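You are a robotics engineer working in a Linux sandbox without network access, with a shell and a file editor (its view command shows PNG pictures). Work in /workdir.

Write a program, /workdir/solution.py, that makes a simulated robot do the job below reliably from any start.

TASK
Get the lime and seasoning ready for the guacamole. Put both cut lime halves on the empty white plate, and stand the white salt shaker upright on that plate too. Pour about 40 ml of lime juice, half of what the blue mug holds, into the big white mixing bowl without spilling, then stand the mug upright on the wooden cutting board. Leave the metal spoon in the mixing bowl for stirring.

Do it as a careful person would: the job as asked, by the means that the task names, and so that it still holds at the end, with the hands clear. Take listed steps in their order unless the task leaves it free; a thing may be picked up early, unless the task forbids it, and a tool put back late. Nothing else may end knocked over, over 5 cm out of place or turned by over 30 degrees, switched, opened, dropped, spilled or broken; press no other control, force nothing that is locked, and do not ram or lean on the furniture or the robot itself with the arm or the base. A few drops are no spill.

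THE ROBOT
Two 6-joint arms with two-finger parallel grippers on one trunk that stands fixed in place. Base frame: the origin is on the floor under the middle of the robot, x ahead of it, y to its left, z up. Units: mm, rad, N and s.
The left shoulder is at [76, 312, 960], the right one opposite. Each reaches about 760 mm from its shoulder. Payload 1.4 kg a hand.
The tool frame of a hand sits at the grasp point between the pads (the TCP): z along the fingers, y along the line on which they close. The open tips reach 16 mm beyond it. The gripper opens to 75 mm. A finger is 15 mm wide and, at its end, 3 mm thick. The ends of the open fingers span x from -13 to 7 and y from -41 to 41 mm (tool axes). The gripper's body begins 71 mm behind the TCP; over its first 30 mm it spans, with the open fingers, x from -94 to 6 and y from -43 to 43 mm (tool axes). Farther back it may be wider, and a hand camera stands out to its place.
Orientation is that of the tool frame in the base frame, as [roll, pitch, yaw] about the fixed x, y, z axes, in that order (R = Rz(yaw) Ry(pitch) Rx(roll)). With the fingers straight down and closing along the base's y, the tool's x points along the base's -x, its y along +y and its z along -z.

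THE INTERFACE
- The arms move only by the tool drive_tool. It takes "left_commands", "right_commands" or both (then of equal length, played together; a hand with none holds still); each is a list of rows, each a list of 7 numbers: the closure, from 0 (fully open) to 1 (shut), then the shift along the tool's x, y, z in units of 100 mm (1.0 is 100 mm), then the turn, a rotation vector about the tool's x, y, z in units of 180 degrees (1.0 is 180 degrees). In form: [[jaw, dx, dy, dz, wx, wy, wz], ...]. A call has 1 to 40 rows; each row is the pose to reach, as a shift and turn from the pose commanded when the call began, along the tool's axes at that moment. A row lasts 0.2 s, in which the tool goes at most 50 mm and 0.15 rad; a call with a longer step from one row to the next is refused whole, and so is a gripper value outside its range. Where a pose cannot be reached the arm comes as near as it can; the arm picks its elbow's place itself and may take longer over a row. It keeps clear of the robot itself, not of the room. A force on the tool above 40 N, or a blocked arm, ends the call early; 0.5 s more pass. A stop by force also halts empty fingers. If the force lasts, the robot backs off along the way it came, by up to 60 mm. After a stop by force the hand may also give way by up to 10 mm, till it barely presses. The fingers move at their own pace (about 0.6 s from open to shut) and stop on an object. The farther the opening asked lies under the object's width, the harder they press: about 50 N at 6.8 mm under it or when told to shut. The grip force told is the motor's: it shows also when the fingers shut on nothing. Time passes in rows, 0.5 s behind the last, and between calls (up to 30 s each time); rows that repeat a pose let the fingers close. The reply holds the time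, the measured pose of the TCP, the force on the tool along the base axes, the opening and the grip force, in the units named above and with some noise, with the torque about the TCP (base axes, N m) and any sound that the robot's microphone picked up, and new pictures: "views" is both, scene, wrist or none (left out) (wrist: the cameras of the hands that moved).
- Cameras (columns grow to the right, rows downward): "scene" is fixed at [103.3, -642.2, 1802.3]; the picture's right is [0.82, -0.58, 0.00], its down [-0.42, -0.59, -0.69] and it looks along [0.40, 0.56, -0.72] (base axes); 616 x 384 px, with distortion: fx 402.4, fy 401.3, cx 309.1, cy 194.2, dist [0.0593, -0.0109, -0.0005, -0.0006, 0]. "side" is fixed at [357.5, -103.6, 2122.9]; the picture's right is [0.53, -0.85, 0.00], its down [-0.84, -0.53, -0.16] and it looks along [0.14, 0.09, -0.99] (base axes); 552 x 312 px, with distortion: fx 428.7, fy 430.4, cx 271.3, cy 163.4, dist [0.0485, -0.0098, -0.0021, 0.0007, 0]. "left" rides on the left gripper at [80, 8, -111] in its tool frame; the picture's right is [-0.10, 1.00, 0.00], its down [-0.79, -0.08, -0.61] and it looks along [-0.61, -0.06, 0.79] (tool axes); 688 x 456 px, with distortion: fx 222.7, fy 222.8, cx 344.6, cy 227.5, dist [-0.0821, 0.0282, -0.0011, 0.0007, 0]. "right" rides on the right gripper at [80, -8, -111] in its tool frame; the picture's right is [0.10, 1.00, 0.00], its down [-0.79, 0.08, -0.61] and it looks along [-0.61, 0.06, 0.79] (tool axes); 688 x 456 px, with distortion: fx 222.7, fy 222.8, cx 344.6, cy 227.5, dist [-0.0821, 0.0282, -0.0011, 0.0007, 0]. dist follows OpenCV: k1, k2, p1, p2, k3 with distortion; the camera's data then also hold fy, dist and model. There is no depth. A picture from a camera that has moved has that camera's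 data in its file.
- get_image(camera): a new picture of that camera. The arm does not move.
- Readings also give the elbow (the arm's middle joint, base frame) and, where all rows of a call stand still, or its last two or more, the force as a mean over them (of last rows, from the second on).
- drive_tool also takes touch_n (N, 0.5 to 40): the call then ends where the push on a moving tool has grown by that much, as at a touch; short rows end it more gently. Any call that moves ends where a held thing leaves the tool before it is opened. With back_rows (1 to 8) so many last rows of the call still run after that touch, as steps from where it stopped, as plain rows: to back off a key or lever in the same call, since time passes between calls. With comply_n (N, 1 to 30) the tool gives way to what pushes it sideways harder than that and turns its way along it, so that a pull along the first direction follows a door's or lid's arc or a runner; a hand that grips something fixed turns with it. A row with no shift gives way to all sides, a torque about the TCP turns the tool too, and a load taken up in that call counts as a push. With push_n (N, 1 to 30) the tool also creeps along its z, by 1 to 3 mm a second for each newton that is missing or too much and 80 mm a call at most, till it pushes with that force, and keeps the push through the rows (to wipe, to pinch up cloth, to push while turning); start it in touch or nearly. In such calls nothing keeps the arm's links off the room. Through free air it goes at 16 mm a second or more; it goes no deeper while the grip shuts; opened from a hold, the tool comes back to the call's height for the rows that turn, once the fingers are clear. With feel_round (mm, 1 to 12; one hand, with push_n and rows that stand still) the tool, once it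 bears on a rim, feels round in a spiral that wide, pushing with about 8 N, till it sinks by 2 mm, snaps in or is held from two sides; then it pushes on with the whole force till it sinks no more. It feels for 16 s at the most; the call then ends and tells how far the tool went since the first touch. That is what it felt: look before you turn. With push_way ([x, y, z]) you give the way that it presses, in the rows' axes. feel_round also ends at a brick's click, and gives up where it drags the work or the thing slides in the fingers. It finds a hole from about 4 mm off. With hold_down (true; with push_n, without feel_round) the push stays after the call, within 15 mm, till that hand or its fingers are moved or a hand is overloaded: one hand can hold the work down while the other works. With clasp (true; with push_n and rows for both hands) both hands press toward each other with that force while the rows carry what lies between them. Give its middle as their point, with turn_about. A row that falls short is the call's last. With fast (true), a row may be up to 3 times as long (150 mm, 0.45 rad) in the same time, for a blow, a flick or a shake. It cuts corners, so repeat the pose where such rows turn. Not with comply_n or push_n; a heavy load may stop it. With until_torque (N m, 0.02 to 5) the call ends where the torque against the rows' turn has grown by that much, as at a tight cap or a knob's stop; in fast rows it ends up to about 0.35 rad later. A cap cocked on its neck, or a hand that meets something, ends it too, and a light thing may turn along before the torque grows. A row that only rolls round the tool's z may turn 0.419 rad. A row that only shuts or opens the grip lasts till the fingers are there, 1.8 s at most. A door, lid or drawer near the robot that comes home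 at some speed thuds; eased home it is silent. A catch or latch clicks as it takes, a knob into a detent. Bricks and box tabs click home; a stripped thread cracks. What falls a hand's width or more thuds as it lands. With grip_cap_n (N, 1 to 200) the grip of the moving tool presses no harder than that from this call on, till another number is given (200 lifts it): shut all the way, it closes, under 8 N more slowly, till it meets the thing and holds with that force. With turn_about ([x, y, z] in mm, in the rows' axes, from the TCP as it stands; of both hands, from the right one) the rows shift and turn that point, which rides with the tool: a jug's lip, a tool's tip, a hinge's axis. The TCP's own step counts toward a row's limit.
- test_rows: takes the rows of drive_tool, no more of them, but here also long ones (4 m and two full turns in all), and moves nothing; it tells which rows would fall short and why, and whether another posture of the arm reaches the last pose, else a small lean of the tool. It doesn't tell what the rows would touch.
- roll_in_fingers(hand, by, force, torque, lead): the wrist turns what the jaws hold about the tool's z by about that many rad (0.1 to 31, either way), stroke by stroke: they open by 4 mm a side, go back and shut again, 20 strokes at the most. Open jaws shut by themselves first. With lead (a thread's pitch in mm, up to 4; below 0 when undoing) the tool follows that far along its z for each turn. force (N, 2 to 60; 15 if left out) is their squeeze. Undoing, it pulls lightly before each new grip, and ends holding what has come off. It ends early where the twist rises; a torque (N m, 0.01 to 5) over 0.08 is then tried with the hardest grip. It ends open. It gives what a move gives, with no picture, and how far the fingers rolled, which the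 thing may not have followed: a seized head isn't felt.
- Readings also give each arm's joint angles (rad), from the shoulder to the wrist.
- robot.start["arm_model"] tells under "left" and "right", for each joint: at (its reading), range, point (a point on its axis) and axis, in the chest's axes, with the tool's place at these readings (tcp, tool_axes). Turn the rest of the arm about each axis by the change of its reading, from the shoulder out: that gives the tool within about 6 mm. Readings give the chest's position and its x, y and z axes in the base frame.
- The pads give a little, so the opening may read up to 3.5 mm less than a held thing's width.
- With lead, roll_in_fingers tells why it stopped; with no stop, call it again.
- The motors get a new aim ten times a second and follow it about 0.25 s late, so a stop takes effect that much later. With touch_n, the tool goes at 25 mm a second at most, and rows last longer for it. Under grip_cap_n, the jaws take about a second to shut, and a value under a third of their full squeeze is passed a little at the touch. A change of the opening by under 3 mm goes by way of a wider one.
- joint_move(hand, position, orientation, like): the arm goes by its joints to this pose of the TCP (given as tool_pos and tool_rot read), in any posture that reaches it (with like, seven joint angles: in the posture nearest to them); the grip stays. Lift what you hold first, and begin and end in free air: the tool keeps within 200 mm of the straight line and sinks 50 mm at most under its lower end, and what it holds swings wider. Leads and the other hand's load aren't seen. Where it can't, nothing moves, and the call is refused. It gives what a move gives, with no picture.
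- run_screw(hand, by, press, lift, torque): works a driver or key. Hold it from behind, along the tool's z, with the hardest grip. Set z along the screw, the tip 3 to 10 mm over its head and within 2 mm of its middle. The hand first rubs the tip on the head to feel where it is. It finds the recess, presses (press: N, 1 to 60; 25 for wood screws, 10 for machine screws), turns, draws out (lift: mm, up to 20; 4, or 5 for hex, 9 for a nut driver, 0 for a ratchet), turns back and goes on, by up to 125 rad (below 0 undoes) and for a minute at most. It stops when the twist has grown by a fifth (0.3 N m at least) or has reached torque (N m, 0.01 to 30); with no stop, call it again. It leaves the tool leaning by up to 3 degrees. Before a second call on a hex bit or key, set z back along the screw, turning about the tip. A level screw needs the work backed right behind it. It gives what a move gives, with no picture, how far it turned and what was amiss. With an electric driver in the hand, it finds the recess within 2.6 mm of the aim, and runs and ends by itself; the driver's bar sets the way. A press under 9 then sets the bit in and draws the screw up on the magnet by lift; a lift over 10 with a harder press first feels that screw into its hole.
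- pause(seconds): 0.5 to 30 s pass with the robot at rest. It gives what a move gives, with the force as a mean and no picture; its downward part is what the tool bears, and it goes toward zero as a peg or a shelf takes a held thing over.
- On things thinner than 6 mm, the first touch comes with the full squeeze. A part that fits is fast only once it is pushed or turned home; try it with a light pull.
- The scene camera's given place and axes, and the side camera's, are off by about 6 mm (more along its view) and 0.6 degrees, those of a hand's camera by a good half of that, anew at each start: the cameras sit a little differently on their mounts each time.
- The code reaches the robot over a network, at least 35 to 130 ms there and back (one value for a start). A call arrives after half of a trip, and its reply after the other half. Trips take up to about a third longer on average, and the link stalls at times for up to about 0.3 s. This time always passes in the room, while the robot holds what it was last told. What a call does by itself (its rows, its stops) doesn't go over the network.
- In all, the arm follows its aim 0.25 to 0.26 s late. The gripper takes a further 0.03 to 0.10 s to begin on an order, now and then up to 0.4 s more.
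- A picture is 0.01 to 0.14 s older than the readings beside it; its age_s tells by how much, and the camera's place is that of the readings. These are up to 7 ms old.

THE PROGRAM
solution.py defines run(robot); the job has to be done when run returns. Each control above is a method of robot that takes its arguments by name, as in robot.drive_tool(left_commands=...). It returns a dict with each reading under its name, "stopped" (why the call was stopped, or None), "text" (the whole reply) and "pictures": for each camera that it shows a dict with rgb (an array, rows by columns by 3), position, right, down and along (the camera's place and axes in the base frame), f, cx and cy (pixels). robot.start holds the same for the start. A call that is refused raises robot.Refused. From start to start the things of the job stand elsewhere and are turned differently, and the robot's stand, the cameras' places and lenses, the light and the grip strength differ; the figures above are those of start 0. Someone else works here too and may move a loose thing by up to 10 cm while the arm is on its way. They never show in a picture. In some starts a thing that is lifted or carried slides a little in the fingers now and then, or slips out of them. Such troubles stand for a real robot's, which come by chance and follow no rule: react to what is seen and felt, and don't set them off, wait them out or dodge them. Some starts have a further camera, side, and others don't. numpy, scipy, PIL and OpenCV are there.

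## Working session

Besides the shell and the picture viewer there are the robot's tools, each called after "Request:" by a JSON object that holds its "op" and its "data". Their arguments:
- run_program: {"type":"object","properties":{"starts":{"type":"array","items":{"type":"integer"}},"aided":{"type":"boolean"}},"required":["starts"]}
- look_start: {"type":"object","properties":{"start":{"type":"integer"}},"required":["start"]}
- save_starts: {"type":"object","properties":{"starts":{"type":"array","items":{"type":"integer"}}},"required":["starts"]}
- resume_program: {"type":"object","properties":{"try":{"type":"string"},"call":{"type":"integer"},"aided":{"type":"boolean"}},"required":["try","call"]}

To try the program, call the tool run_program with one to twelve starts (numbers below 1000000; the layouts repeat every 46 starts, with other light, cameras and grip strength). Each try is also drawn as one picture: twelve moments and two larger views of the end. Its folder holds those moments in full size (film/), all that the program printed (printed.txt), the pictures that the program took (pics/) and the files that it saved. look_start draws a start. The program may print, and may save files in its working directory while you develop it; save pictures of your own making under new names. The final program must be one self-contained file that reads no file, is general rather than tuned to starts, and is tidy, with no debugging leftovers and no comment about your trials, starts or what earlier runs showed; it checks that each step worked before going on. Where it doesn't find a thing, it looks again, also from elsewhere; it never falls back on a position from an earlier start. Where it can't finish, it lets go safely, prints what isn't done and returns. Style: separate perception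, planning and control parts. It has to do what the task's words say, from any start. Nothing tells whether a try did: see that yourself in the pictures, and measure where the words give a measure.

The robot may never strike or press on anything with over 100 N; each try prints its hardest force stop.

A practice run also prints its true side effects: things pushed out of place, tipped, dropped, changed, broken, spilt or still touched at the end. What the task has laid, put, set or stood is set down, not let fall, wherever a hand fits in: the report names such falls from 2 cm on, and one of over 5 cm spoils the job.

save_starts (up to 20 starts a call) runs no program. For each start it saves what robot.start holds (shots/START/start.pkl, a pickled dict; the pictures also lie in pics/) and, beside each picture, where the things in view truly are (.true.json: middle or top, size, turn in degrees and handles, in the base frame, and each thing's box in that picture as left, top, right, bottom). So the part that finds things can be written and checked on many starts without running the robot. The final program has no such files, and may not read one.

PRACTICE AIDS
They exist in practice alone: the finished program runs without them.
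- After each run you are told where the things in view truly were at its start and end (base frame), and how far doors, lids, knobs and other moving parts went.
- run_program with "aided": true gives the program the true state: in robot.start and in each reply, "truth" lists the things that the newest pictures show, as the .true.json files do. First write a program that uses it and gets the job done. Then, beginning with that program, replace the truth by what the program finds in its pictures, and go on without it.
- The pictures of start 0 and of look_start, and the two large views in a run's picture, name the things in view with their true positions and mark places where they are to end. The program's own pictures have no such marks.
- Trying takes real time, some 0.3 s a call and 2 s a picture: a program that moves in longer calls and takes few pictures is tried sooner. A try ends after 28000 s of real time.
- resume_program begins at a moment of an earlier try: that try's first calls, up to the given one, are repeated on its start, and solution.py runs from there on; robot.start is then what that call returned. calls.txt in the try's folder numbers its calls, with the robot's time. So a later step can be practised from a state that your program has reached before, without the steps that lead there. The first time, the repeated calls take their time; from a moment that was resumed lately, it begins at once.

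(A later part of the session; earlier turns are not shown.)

```bash
cd /workdir; cat src/b*.py | sed -n 330,580p
```

```text
        return marks

    def finger_marks(self, view, slopes):
        tool, points, normals = self.tool(view.name), [], []
        for side, (k, (start, end)) in itertools.product((-1, 1), enumerate(FINGER_EDGES)):
            line = carry(tool, (beads(start, end, 3.0)[1:, :3] + [0, self.opening[view.name] / 2, 0]) * [1, side, 1])
            normal = unit(np.cross(line - view.eye, line[-1] - line[0]))
            points.append(line)
            normals.append(normal * np.sign(normal @ tool[:3, 1] * side * (1 if k < 2 else -1))[:, None])
        points, normals = np.vstack(points), np.vstack(normals)
        motion = motion_of(points, tool, slopes["tool"]) - motion_of(points, view.pose, slopes["camera"])
        return [Marks("fingers", "dark", points, normals, 1.0, motion)]

    def rough_fit(self, view, marks):
        """Try many states that the filter deems possible; go to the one that fits best."""
        values, vectors = np.linalg.eigh(self.cov)
        root = vectors * np.sqrt(np.maximum(values, 0))
        thinned = [(m, slice(None, None, 1 + len(m.points) // 30)) for m in marks]
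        traces = [view.trace(m.points[k], m.normals[k]) for m, k in thinned]
        doubt = np.vstack([np.einsum("ni,nij->nj", m.normals[k], m.motion[k]) @ root
                           * np.linalg.norm(steps, axis=1)[:, None] for (m, k), (_, steps) in zip(thinned, traces)])
        _, sizes, ways = np.linalg.svd(doubt / np.sqrt(len(doubt)), full_matrices=False)
        if sizes[0] < 2.0:
            return
        ways, best = ways[:6] @ root.T, np.zeros(len(sizes[:6]))
        for width, count in ((1.2, 2500), (0.4, 800), (0.15, 400)):
            blur = np.clip(width * sizes[0] / 4, 2.0, 7.0)
            scatter = np.minimum(1.2, width * sizes[0] / np.maximum(sizes[:6], 1e-6))
            tries = best + np.r_[[0 * best], self.random.normal(size=(count, len(best))) * scatter]
            merit = -0.15 * np.sum(tries**2, 1)
            for (m, k), (_, steps) in zip(thinned, traces):
                pixels = view.project(m.points[k] + np.einsum("nij,sj->sni", m.motion[k] @ ways.T, tries))
                merit += view.contrast(m.colour, pixels, unit(steps), blur, blur).sum(1)
            best = tries[merit.argmax()]
        self.mean = self.mean + best @ ways

    def fine_fit(self, view, marks_of, slopes, prior):
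        """Pull the outlines onto the edges; tell for each thing how much shows and how well it fits."""
        fits, cov = {}, self.cov
        for turn, (pixel_window, window) in enumerate(((9, 6), (7, 4), (5, 3), (3, 2), (3, 2))):
            if turn % 2 == 0:
                self.prepare(view)
            view.pose = self.camera(view)
            rows, misses, scales, widths, weights = [], [], [], [], []
            for m in marks_of(view, slopes):
                pixels, steps = view.trace(m.points, m.normals)
                scale = np.linalg.norm(steps, axis=1)
                width = np.clip(window * scale, pixel_window, 2.5 * pixel_window)
                miss, step = view.find_edges(m.colour, pixels, unit(steps), width)
                clear = step > 0.1
                fits[m.name] = (m.share, np.mean(clear & (np.abs(miss) < np.maximum(1.5, 1.8 * scale))))
                trusted = turn < 3 or fits[m.name][1] > TRUSTED_FIT
                rows.append(np.einsum("ni,nij->nj", m.normals, m.motion) * scale[:, None])
                misses.append(miss)
                widths.append(width / 3)
                weights.append(trusted * clear * min(1, 30 / len(miss)) / (1.2**2 + (0.8 * scale) ** 2))
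            if not rows:
                break
            rows, misses, widths, weights = (np.concatenate(a) for a in (rows, misses, widths, weights))
            start = self.mean
            for _ in range(4):
                weight = weights / (1 + ((misses - rows @ (self.mean - start)) / widths) ** 2) ** 2
                cov = np.linalg.solve(np.eye(len(prior)) + self.cov @ (rows.T * weight) @ rows, self.cov)
                self.mean = prior + cov @ (rows.T * weight) @ (misses + rows @ (start - prior))
        self.cov = (cov + cov.T) / 2
        self.prepare(view)
        return fits

    def absorb(self, view):
        """Update all that is known by a picture that was taken with the arms where they are."""
        slopes = {name: self.slope(lambda state: self.pose(name, state), [name], self.holders[name])
                  for name in self.anchors}
        slopes["camera"] = self.slope(lambda state: self.camera(view, state), [view.name], view.name)
        prior = self.mean
        self.prepare(view)
        marks = self.thing_marks(view, slopes)
        if marks:
            self.rough_fit(view, marks)
        fits = self.fine_fit(view, self.thing_marks, slopes, prior)
        if "mug" in fits and fits["mug"][1] > 0.4 and not self.holders["mug"]:
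            self.vote_on_handle(view)
        return fits

    def absorb_all(self, views):
        """Absorb pictures; tell for each thing how surely they show it (above 0) or its absence."""
        sureness = dict.fromkeys(self.anchors, 0.0)
        for view in views:
            for name, (share, fit) in self.absorb(view).items():
                sureness[name] += share * (fit - 0.4)
        return sureness

    def vote_on_handle(self, view):
        """Turn the mug to where the pictures so far show its handle, or could be hiding it."""
        self.prepare(view, without=MUG_EAR)
        poses = shift(self.place("mug")) @ spin(2, COMPASS)
        self.handle_votes = 0.9 * self.handle_votes + self.evidence("mug", [MUG_EAR], poses, [view], 2.5)
        turns = wrap(COMPASS - bearing(self.pose("mug")[:3, 0]))
        if self.handle_votes.max() > self.handle_votes[np.abs(turns) < 12 * DEG].max() + 0.08:
            self.anchors["mug"] = self.anchors["mug"] @ spin(2, turns[self.handle_votes.argmax()])
            self.loosen("mug", [0, 0, 0, 0, 0, 8 * DEG])
        self.prepare(view)

    def calibrate_mount(self, view):
        """Find how a hand's camera sits on its mount from the outline of the open fingers."""
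        slopes = {"tool": self.slope(lambda state: self.tool(view.name, state), [], view.name),
                  "camera": self.slope(lambda state: self.camera(view, state), [view.name], view.name)}
        self.fine_fit(view, self.finger_marks, slopes, self.mean)

    # ---- searching

    def evidence(self, name, solids, poses, views, slack):
        """For each pose, the sum over the views of how well the outline fits, to within slack mm."""
        colour, total = shape_of(name).colour, np.zeros(len(poses))
        for view in views:
            eyes = carry(inverse(poses), [view.eye])[:, 0]
            merit, count = np.zeros(len(poses)), np.full(len(poses), 1e-9)
            groups = np.unique(np.rint(unit(eyes) * 5) @ [1, 11, 121], return_inverse=True)[1]
            for solid, group in itertools.product(solids, range(groups.max() + 1)):
                members = np.flatnonzero(groups == group)
                eye = eyes[members].mean(0)
                size = np.ptp(solid.corners, axis=0)
                points, normals = solid.outline(eye, np.linalg.norm(size) / np.linalg.norm(eye - solid.middle) / 14)
                if len(points) < 3:
                    continue
                points = carry(poses[members], points)
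                pixels, steps = view.trace(points, normals @ np.swapaxes(poses[members, :3, :3], 1, 2))
                distance = np.linalg.norm(eyes[members] - solid.middle, axis=1)[:, None]
                distance += 2e4 * (name in ("board", "plate"))
                seen = view.shows_edge(pixels, steps, distance, colour) & self.stands_out(view, colour, points)
                seen &= view.shows_edge(pixels, -steps, distance, colour)
                contrast = view.contrast(colour, pixels, steps, min(slack, size[1] / 4), slack + 1)
                merit[members] += np.sum(seen * (contrast - 0.08), 1) / 0.32
                count[members] += len(normals)
            total += merit / count
        return total

    def search(self, name, places, views, step, turns=(0.0,)):
        """The best pose of the thing with its foot near one of these places, and the evidence for it."""
        shape = shape_of(name)
        for view in views:
            self.prepare(view, without=name)
        poses = (shift(places)[:, None] @ spin(2, np.array(turns))).reshape(-1, 4, 4)
        merit = self.evidence(name, shape.solids[:1], poses, views, step * 0.7)
        best = poses[np.argsort(-merit)[:40]]
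        if len(shape.solids) > 1:
            best = (best[:, None] @ spin(2, COMPASS)).reshape(-1, 4, 4)
        merit = self.evidence(name, shape.solids, best, views, step * 0.6)
        return best[merit.argmax()], merit.max()

    def vacant(self, name, places):
        """Those of the places where no other small thing stands."""
        keep = np.ones(len(places), bool)
        for other in self.anchors:
            if other != name and other not in ("board", "plate") and not self.holders[other]:
                apart = np.linalg.norm((places - self.place(other))[:, :2], axis=1)
                keep &= apart > FOOTPRINT[kind_of(other)] + FOOTPRINT[kind_of(name)] - 10
        return places[keep]

    def look_for(self, name, views, near=None, radius=None):
        """Search a thing near a place, or wherever it may stand; a known one moves only to a better fit."""
        step = {"board": 14.0, "plate": 8.0, "bowl": 7.0}.get(name, 5.0)
        turns = {"board": np.arange(-30, 31, 5), "spoon": np.arange(0, 180, 45)}.get(name, np.zeros(1)) * DEG
        if near is not None:
            places = grid(near, (radius, radius), step)
            places = places[np.linalg.norm((places - near)[:, :2], axis=1) < radius]
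        elif name == "board":
            places = grid((620, 100), (250, 600), step)
        else:
            places = grid(self.place("board"), BOARD_HALF + ((40, 380) if name == "plate" else 20), step)
        if name in ("board", "plate"):
            places[:, 2] = COUNTER_TOP
            places = places if name == "board" else places[~self.on_board(places, -40)]
        else:
            places = self.vacant(name, self.grounded(places, name))
        pose, merit = self.search(name, places, views, step, turns)
        needed = FOUND[kind_of(name)]
        if name in self.anchors:
            present = self.evidence(name, shape_of(name).solids, self.pose(name)[None], views, 3.0)[0]
            needed = max(needed, present + 0.15)
        if merit > needed:
            self.put(name, pose, 25.0 if len(views) == 1 else 10.0)

    def look_between_fingers(self, name, views):
        """Search a load that may have swung and slid in the fingers; it moves only to a good fit."""
        hand, trial = self.holders[name], copy.deepcopy(self)
        for view in views:
            self.prepare(view, without=name)
        slides = grid((0, 0), (36, 36), 4)[:, [0, 2, 1]]
        moves = (shift(slides)[:, None] @ spin(1, np.arange(-64, 65, 4) * DEG)).reshape(-1, 4, 4)
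        holds = moves @ self.in_hand(name)
        merit = self.evidence(name, shape_of(name).solids, self.tool(hand) @ holds, views, 3.0)
        merit += moves[:, 0, 0] / 5 - np.linalg.norm(moves[:, :3, 3], axis=1) / 400
        trial.put_in_hand(name, hand, holds[merit.argmax()])
        for _ in range(3):
            trial.unsettle(name)
            sureness = trial.absorb_all(views)[name]
        if sureness > 2.5 * SURE:
            self.put_in_hand(name, hand, trial.in_hand(name))

    def spoon_in_bowl(self, view):
        """How clearly a picture shows a thin, dark line from the bowl's floor up to its rim; 1 is the most."""
        self.prepare(view, without="bowl")
        rim = self.place("bowl") + BOWL_HEIGHT * UP
        feet = self.place("bowl") + grid((0, 0), (42, 42), 7)[:, None, None] + 14 * UP
        runs = rim + ring(BOWL_RADIUS - 2, 2, 0, 180)[:, None, :3] - feet
        points = (feet + np.linspace(0.2, 1.2, 16)[:, None] * runs).reshape(-1, 16, 3)
        sights = view.eye - points
        pixels, steps = view.trace(points, unit(np.cross(sights, points[:, -1:] - points[:, :1])))
        in_mouth = points + sights * (rim[2] - points[..., 2:]) / np.maximum(sights[..., 2:], 1)
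        seen = np.linalg.norm(in_mouth - rim, axis=-1) < BOWL_RADIUS - 15
        seen &= view.shows(pixels, np.linalg.norm(sights, axis=-1))
        aside = unit(steps) * np.maximum(9 * np.linalg.norm(steps, axis=-1, keepdims=True), 3.0)
        matt = cv2.morphologyEx(np.log(view.rgb.mean(2) + 6), cv2.MORPH_OPEN, np.ones((7, 7), np.uint8))
        left, middle, right = (sample(matt, pixels + k * aside) for k in (-1, 0, 1))
        return np.max(np.mean(seen * np.clip((np.minimum(left, right) - middle) / 0.15, -0.5, 1), 1))

    def juice(self, view):
        """The ml in the mug by the level that best fits a picture of its inside, and how well it fits."""
        view.pose, pose = self.camera(view), self.pose("mug")
        mouth = grid((0, 0), (33, 33), 0.7)
        pixels = view.project(carry(pose, mouth[np.linalg.norm(mouth, axis=1) < 33] + MUG_HEIGHT * UP))
        colours, rays = sample(view.rgb, pixels[:, None])[:, 0], view.rays(pixels)
        yellow = (colours[:, 1] - colours[:, 2]) / (colours[:, 1] + 6)
        cubes = np.vstack([grid((0, 0), (36, 36), 1.0) + height * UP for height in np.arange(0.5, MUG_HEIGHT)])
        heights = np.sort(carry(pose, cubes[within_mug(cubes)])[:, 2])
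        amounts, fits = np.arange(2, 130, 1), []
        for height in heights[amounts * 1000]:
            wet = within_mug(carry(inverse(pose), view.eye + rays * (height - view.eye[2]) / rays[:, 2:]))
            fits.append(np.corrcoef(wet, yellow)[0, 1] if 0.03 < wet.mean() < 0.97 else 0.0)
        return np.mean(amounts[np.array(fits) > max(fits) - 0.004]), max(fits)

    def survey(self, views):
        """Find all things that aren't known yet, the big ones first; tell which are still missing."""
        fixed = [view for view in views if view.name not in HANDS]
        for view in fixed:
            for name in ("board", "bowl", "mug"):
                if name not in self.anchors and (name == "board" or "board" in self.anchors):
                    self.look_for(name, [view])
            self.absorb(view)
        if "board" in self.anchors:
            for view in views[len(fixed):]:
                self.absorb(view)
            for name in THINGS:
                if name not in self.anchors:
                    self.look_for(name, views)
            for view in views:
                self.absorb(view)
        return [name for name in THINGS if name not in self.anchors]
```

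```bash
cd /workdir; wc -l src/*.py; cat src/a_geometry.py
```

```text
   356 src/a_geometry.py
   577 src/b_perception.py
   508 src/c_planning.py
   173 src/d_control.py
   421 src/e_job.py
  2035 total
"""Lime halves and salt onto the plate, half the mug's juice and the spoon into the bowl.

Parts: geometry, perception, planning, control, the job. Units are mm, rad and N.
Poses are 4 x 4 matrices in the base frame. A thing's frame sits in the middle of its foot.
"""
import contextlib
import copy
import itertools
import re
from dataclasses import dataclass
from functools import partial

import cv2
import numpy as np
from scipy.spatial import ConvexHull
from scipy.spatial.distance import cdist
from scipy.spatial.transform import Rotation

# ======================================================================================
# GEOMETRY: poses, the arms' kinematics and the shapes of the hand and of the things
# ======================================================================================

DEG = np.pi / 180
UP = np.array([0.0, 0.0, 1.0])


class Trouble(Exception):
    """A step didn't work; the message says what was seen."""


def unit(v):
    v = np.asarray(v, float)
    return v / np.maximum(np.linalg.norm(v, axis=-1, keepdims=True), 1e-12)


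def wrap(angle):
    return (angle + np.pi) % (2 * np.pi) - np.pi


def bearing(v):
    return np.arctan2(v[..., 1], v[..., 0])


def level(angle):
    """The level unit vector with this bearing."""
    angle = np.asarray(angle, float)
    return np.stack([np.cos(angle), np.sin(angle), 0 * angle], -1)


def shift(v):
    v = np.asarray(v, float)
    pose = np.tile(np.eye(4), v.shape[:-1] + (1, 1))
    pose[..., :3, 3] = v
    return pose


def spin(axis, angle):
    """The turn about axis 0, 1 or 2 by an angle, or by each of many."""
    angle = np.asarray(angle, float)
    i, j = (axis + 1) % 3, (axis + 2) % 3
    pose = np.tile(np.eye(4), angle.shape + (1, 1))
    pose[..., i, i] = pose[..., j, j] = np.cos(angle)
    pose[..., j, i] = np.sin(angle)
    pose[..., i, j] = -np.sin(angle)
    return pose


def nudged(pose, twist):
    """The pose shifted by twist[:3] and turned about its own origin by twist[3:]."""
    out = pose.copy()
    out[..., :3, :3] = cv2.Rodrigues(np.array(twist[3:], float))[0] @ pose[..., :3, :3]
    out[..., :3, 3] += twist[:3]
    return out


def twist_between(a, b):
    """The twist that nudges pose a into pose b."""
    turn = Rotation.from_matrix(b[:3, :3] @ a[:3, :3].T).as_rotvec()
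    return np.r_[b[:3, 3] - a[:3, 3], turn]


def mismatch(a, b):
    """How far apart two poses are, in mm; a turn counts by the way of a point that is 150 mm off."""
    return np.linalg.norm(twist_between(a, b) * np.repeat([1, 150], 3))


def inverse(pose):
    return np.linalg.inv(pose)


def carry(pose, points):
    """Points of a frame, in the frame that its pose (or each of many) is given in."""
    return np.asarray(points, float) @ np.swapaxes(pose[..., :3, :3], -1, -2) + pose[..., None, :3, 3]


def tilt_of(pose):
    return np.arccos(np.clip(pose[..., 2, 2], -1, 1))


def hand_pose(place, heading, pitch, lean=0.0):
    """Fingers pitched from straight down toward the heading, then leant about it."""
    down = np.diag([-1.0, 1.0, -1.0, 1.0])
    return shift(place) @ spin(2, heading) @ spin(0, lean) @ spin(1, -np.asarray(pitch)) @ down


# ---- the arms ------------------------------------------------------------------------

HANDS = ("left", "right")
MIRROR = {"left": -1.0, "right": 1.0}
ARM_BASE = {"left": np.array([60.0, 300.0, 960.0]), "right": np.array([60.0, -300.0, 960.0])}
SHOULDER, UPPER_ARM, WRIST = 20.0, 264.0, 74.0
FOREARM = np.array([245.0, 0.0, 60.0])
FLANGE_TO_TOOL = np.array([[0, 0, 1, 166.3], [0, 1, 0, 0], [-1, 0, 0, -44.0], [0, 0, 0, 1]])
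JOINT_LOW = np.array([-2.583, -1.536, 0.035, -1.536, 0.035, -2.059])
JOINT_HIGH = np.array([3.019, 2.059, 3.054, 1.536, 3.107, 2.059])
STIFFNESS = np.array([80, 80, 80, 10, 10, 10]) * 1e3
FULL_OPENING = 75.0


def arm_frames(hand, q):
    """Frames of upper arm, forearm, wrist and tool at the joint angles q[..., 6]."""
    q, side = np.asarray(q, float), MIRROR[hand]
    upper = shift(ARM_BASE[hand]) @ spin(2, side * q[..., 0]) @ shift([SHOULDER, 0, 0]) @ spin(1, q[..., 1])
    fore = upper @ shift([0, 0, UPPER_ARM]) @ spin(1, q[..., 2] - np.pi / 2)
    wrist = fore @ shift(FOREARM) @ spin(1, q[..., 3])
    flange = wrist @ shift([WRIST, 0, 0]) @ spin(2, side * (np.pi / 2 - q[..., 4])) @ spin(0, side * q[..., 5])
    return upper, fore, wrist, flange @ FLANGE_TO_TOOL


def arm_angles(hand, tool):
    """Joint angles for a tool pose (or many), and the mm of reach that are left over."""
    side = MIRROR[hand]
    flange = tool @ inverse(FLANGE_TO_TOOL)
    centre, along, top = flange[..., :3, 3] - ARM_BASE[hand], flange[..., :3, 0], flange[..., :3, 2]
    heading = bearing(centre)
    ahead, across = level(heading), level(heading + np.pi / 2)
    rise = np.arctan2(along[..., 2], np.sum(along * ahead, -1))
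    out = np.sum(centre * ahead, -1) - SHOULDER - WRIST * np.cos(rise)
    high = centre[..., 2] - WRIST * np.sin(rise)
    span, fore, crook = np.hypot(out, high), np.linalg.norm(FOREARM), np.arctan2(FOREARM[2], FOREARM[0])
    bend = np.arccos(np.clip((span**2 - UPPER_ARM**2 - fore**2) / (2 * UPPER_ARM * fore), -1, 1))
    lift = np.arctan2(high, out) + np.arctan2(fore * np.sin(bend), UPPER_ARM + fore * np.cos(bend))
    axis = UP * np.cos(rise)[..., None] - ahead * np.sin(rise)[..., None]
    swing = np.arcsin(np.clip(np.sum(along * across, -1), -1, 1))
    roll = np.arctan2(np.sum(top * np.cross(along, axis), -1), np.sum(top * axis, -1))
    q = [side * heading, np.pi / 2 - lift, bend + crook, lift - bend - crook - rise,
         np.pi / 2 - side * swing, side * roll]
    return np.stack(q, -1), UPPER_ARM + fore - span


def arm_give(hand, q, centre):
    """How far the joints give way for each newton of weight at this point of the tool frame."""
    heights = carry(arm_frames(hand, q[..., None, :] + 1e-4 * np.eye(7, 6))[3], [centre])[..., 0, 2]
    return (heights[..., :6] - heights[..., 6:]) / 1e-4 / STIFFNESS


class Arm:
    """An arm as it truly stands: with its joints' offsets, its base's error and some play."""

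    def __init__(self, hand, errors, play):
        self.hand, self.offsets, self.play = hand, errors[:6], play
        self.base = nudged(shift(ARM_BASE[hand]), errors[6:]) @ shift(-ARM_BASE[hand])

    def true_angles(self, read_pose):
        return arm_angles(self.hand, read_pose)[0] + self.offsets

    def true_pose(self, read_pose):
        return self.frames(self.true_angles(read_pose))[3]

    def read_pose(self, angles):
        """The pose that the robot would read at true angles, kept within the joints' ranges."""
        return arm_frames(self.hand, np.clip(angles - self.offsets, JOINT_LOW + 0.01, JOINT_HIGH - 0.01))[3]

    def frames(self, angles):
        *links, tool = (self.base @ frame for frame in arm_frames(self.hand, angles))
        return (*links, nudged(tool, self.play))

    def solve(self, tool):
        """The true angles for tool poses, and the least slack (mm or degrees) to the arm's limits."""
        angles, reach = arm_angles(self.hand, inverse(self.base) @ nudged(tool, -self.play))
        return angles, np.minimum(reach, self.slack(angles))

    def slack(self, angles):
        low, high = JOINT_LOW + np.maximum(self.offsets, 0), JOINT_HIGH + np.minimum(self.offsets, 0)
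        return np.minimum(angles - low, high - angles).min(-1) / DEG


def beads(start, end, radius, gap=None):
    """Spheres (x, y, z, radius) along a line."""
    count = int(np.ceil(np.linalg.norm(np.subtract(end, start)) / (gap or radius))) + 1
    return np.c_[np.linspace(start, end, count), np.full(count, radius)]


def ring(radius, height, bead, count):
    return np.c_[radius * level(np.arange(count) * 2 * np.pi / count) + height * UP, np.full(count, bead)]


LINK_SPHERES = (
    beads((0, 0, 152), (0, 0, UPPER_ARM), 45.0, 56),
    beads((0, 0, 50), FOREARM, 42.0, 50),
    np.array([[40, 0, 0, 42], [WRIST, 0, 0, 38], [WRIST, 0, 50, 38], [35, 0, 50, 36.0]]),
)


def hand_spheres(hand, opening):
    """The hand as spheres in the tool frame: those of body and camera, and those of the fingers."""
    y = -8 * MIRROR[hand]
    body = [beads((-44, 0, -166), (-44, 0, -110), 33.0), beads((72, y, -125), (-15, 0, -145), 6.0, 14),
            np.array([[87.0, y, -120.0, 15.0]])]
    body += [beads((x, -32, -84), (x, 32, -84), 18.0, 22) for x in (-8, -44, -80)]
    fingers = [beads((4.3, 1.6, 14.4), (-2.5, 1.6, 14.4), 1.7, 4), beads((3.5, 2.5, 7), (2, 4.3, -13), 3.2, 7),
               beads((-9, 2.5, 5), (-32, 6, -30), 4.5, 11), beads((-1, 8, -27), (-5, 14, -58), 9.0, 16),
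               beads((-45, 9, -48), (-80, 11, -66), 11.0, 20)]
    fingers = np.vstack(fingers) + [0, opening / 2, 0, 0]
    return np.vstack(body), np.vstack([fingers, fingers * [1, -1, 1, 1]])


def placed(pose, spheres):
    """Spheres of a frame, carried to its pose (or each of many)."""
    centres = carry(pose, spheres[:, :3])
    return np.concatenate([centres, np.broadcast_to(spheres[:, 3:], centres.shape[:-1] + (1,))], -1)


def arm_spheres(hand, frames, opening):
    """An arm at these frames as spheres: those of links, body and camera, and those of the fingers."""
    body, fingers = hand_spheres(hand, opening)
    parts = [placed(frame, spheres) for frame, spheres in zip(frames, LINK_SPHERES + (body,))]
    return np.concatenate(parts, -2), placed(frames[3], fingers)


class Solid:
    """A convex body that tells its outline as seen from an eye."""

    def __init__(self, points):
        hull = ConvexHull(points)
        face, k = np.nonzero(hull.neighbors > np.arange(len(hull.neighbors))[:, None])
        self.planes = hull.equations
        self.edge_faces = np.c_[face, hull.neighbors[face, k]]
        self.edges = hull.points[np.c_[hull.simplices[face, (k + 1) % 3], hull.simplices[face, (k + 2) % 3]]]
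        self.middle = hull.points[hull.vertices].mean(0)
        self.corners = hull.points[hull.vertices]

    def outline(self, eye, gap):
        """Outline points in their order, gap rad apart as seen, and their outward normals."""
        front = self.planes[:, :3] @ eye + self.planes[:, 3] > 0
        edges = self.edges[front[self.edge_faces[:, 0]] != front[self.edge_faces[:, 1]]]
        if not len(edges):
            return np.zeros((0, 3)), np.zeros((0, 3))
        cuts = np.ceil(np.linalg.norm(edges[:, 1] - edges[:, 0], axis=1) / 2).astype(int)
        edge = np.repeat(np.arange(len(edges)), cuts)
        step = (edges[edge, 1] - edges[edge, 0]) / cuts[edge, None]
        points = edges[edge, 0] + step * (np.arange(len(edge)) - (np.cumsum(cuts) - cuts)[edge] + 0.5)[:, None]
        rays = points - eye
        normals = np.cross(rays, step)
        seen_length = np.linalg.norm(normals, axis=1) / np.sum(rays**2, 1)
        normals = unit(normals * np.sign(np.sum((points - self.middle) * normals, 1))[:, None])
        sight = unit(self.middle - eye)
        across = unit(np.cross(sight, [0.3, 0.5, 0.8]))
        order = np.argsort(np.arctan2(rays @ across, rays @ np.cross(sight, across)))
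        way = np.cumsum(seen_length[order])
        keep = order[np.unique(np.searchsorted(way, np.arange(min(gap, way[-1]) / 2, way[-1], gap)))]
        return points[keep], normals[keep]


def lathe(profile):
    return Solid(np.vstack([ring(radius, height, 0, 40)[:, :3] for radius, height in profile]))


def block(*spans):
    return Solid(np.array(list(itertools.product(*spans)), float))


FINGER = np.array([(6, 0, 16), (6, 3, 16), (-4, 0, 16), (-4, 3, 16), (-50, 0, -48), (-50, 20, -48),
                   (6, 0, -71), (6, 28, -57), (-90, 0, -71), (-90, 22, -71)], float)
FINGER_SOLIDS = {side: Solid(FINGER * [1, side, 1]) for side in (-1, 1)}
PALM_SOLIDS = (block((-94, 8), (-50, 50), (-101, -63)), block((-78, -10), (-32, 32), (-200, -101)))
FINGER_EDGES = (((6, 3.1, 16), (6, 8.6, -13)), ((6, 8.6, -13), (6, 25, -52)), ((-3.6, 0, 16), (-36.6, 0, -30)))

# ---- the things ----------------------------------------------------------------------

COUNTER_TOP, BOARD_THICKNESS, PLATE_FLOOR = 915.0, 20.0, 6.0
BOARD_TOP = COUNTER_TOP + BOARD_THICKNESS
BOARD_HALF = np.array([188.5, 257.5])
MUG_HEIGHT, MUG_WALL, MUG_FLOOR, MUG_FOOT = 95.0, 37.0, 5.0, 35.0
BOWL_HEIGHT, BOWL_RADIUS, BOWL_FLOOR = 96.0, 109.0, 6.0


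@dataclass
class Shape:
    colour: str  # the colour map in which it stands out
    solids: tuple  # its convex parts, for outlines; the first one is the easiest to find
    walls: tuple = ()  # (r0, z0, r1, z1, half thickness), turned about its z, for clearance
    knobs: np.ndarray = None  # spheres for the parts that aren't round
    spheres: np.ndarray = None  # all of it as spheres, for carrying
    round: bool = True  # whether it looks the same from all sides
    weight: float = 0.0
    centre: tuple = (0, 0, 0)  # of its weight


def slab(side_view, half_width):
    """A flat part, given by (x, z) points, that is as wide as given at each of them."""
    halves = np.broadcast_to(half_width, len(side_view))
    return Solid(np.array([(x, s * w, z) for (x, z), w in zip(side_view, halves) for s in (-1, 1)], float))


HANDLE_LINE = [(42, 78), (52, 82), (63, 78), (70, 68), (72.5, 55), (70, 43), (62, 31), (52, 22), (42, 18)]
HANDLE_RIDGE = [(34, 80), (44, 84), (53, 86), (64, 82), (72, 73), (77, 58), (75, 44), (67, 30), (55, 19), (34, 12)]
MUG_HANDLE = np.array([(x, 0, z, 6.5) for x, z in HANDLE_LINE])
MUG_EAR = slab(HANDLE_LINE + HANDLE_RIDGE, [7] * len(HANDLE_LINE) + [2] * len(HANDLE_RIDGE))
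SPOON_END = -157.0
SPOON_HEAD = Solid(np.vstack([ring(1, 0, 0, 24)[:, :3] * [rx, ry, 0] + z * UP
                              for rx, ry, z in ((8, 5, 0), (22, 14, 5), (31, 19.5, 12))]))
SPOON_STEM = slab([(SPOON_END, 0.5), (SPOON_END, 3), (-145, 1.5), (-145, 4), (-120, 4), (-120, 6.5),
                   (-45, 14), (-45, 17)], [2.5, 2.5, 5.5, 5.5, 5.7, 5.7, 2.7, 2.7])
SPOON_SPHERES = np.vstack([beads((-154, 0, 3), (-45, 0, 15), 3.0, 8), [(-35, 0, 13, 3), (0, 0, 8, 8)],
                           beads((-18, 9, 10), (20, 9, 10), 6.0, 10), beads((-18, -9, 10), (20, -9, 10), 6.0, 10),
                           [(25, 0, 10, 5)]])
SHAPES = {
    "board": Shape("wood", (block(BOARD_HALF[0] * np.array([-1, 1]), BOARD_HALF[1] * np.array([-1, 1]),
                                  (0, BOARD_THICKNESS)),), round=False),
    "bowl": Shape("white", (lathe([(55, 0), (74, 4.5), (83.6, 19.3), (95, 38), (100.5, 48.4), (104.6, 63.8),
                                   (109.1, 95.5), (107.9, 96.5)]),),
                  walls=((0, 3, 68, 3, 3), (68, 4, 92, 38, 4), (92, 38, 102, 64, 4), (102, 64, 107, 93, 3))),
    "plate": Shape("white", (lathe([(52.5, 0), (99.2, 19.5), (97.4, 21.1)]),),
                   walls=((62, 4.5, 98, 18, 3),)),
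    "mug": Shape("blue", (lathe([(34.6, 0), (37.5, 3.3), (39.2, 93.9), (38, 95.8)]), MUG_EAR),
                 walls=((0, 3, 35, 3, 3), (35.5, 3, 37, 93, 2.2)), knobs=MUG_HANDLE, round=False,
                 spheres=np.vstack([ring(32, 6, 6, 16), ring(27, 35, 12, 10), ring(27, 62, 12, 10),
                                    ring(34, 90, 5, 18), MUG_HANDLE]), weight=3.5, centre=(2, 0, 40)),
    "salt": Shape("white", (lathe([(16, 0), (19.9, 2.1), (20.2, 84.3), (15.2, 90), (10, 90.4)]),),
                  walls=((0, 20, 0, 71, 20), (16, 4, 16, 86, 4)),
                  spheres=np.vstack([beads((0, 0, 20), (0, 0, 71), 20.0), ring(16, 4, 4, 8)]),
                  weight=1.2, centre=(0, 0, 45)),
    "lime": Shape("green", (lathe([(7.4, 0), (15.9, 5.6), (21.3, 12.1), (23.5, 22.2), (24.5, 27.6)]),),
                  walls=((0, 14, 10, 14, 13), (0, 24, 22, 24, 3.5)),
                  spheres=np.vstack([[(0, 0, 14, 14)], ring(18, 20, 7, 10)]), weight=0.3, centre=(0, 0, 17)),
    "spoon": Shape("metal", (SPOON_HEAD, SPOON_STEM), knobs=SPOON_SPHERES, spheres=SPOON_SPHERES, round=False,
                   weight=0.3, centre=(-50, 0, 10)),
}
FOOTPRINT = {"bowl": 75.0, "mug": 39.0, "salt": 20.0, "lime": 24.0, "spoon": 15.0}
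LIMES = ("first lime", "second lime")
THINGS = ("board", "bowl", "mug", "plate", *LIMES, "salt", "spoon")


def within_mug(points):
    """Whether points, given in the mug's frame, are in its hollow."""
    height = points[..., 2]
    return (np.hypot(points[..., 0], points[..., 1]) < 34 + height / 63) & (height > MUG_FLOOR) & (height < MUG_HEIGHT)


def kind_of(name):
    return name.split()[-1]


def shape_of(name):
    return SHAPES[kind_of(name)]
```

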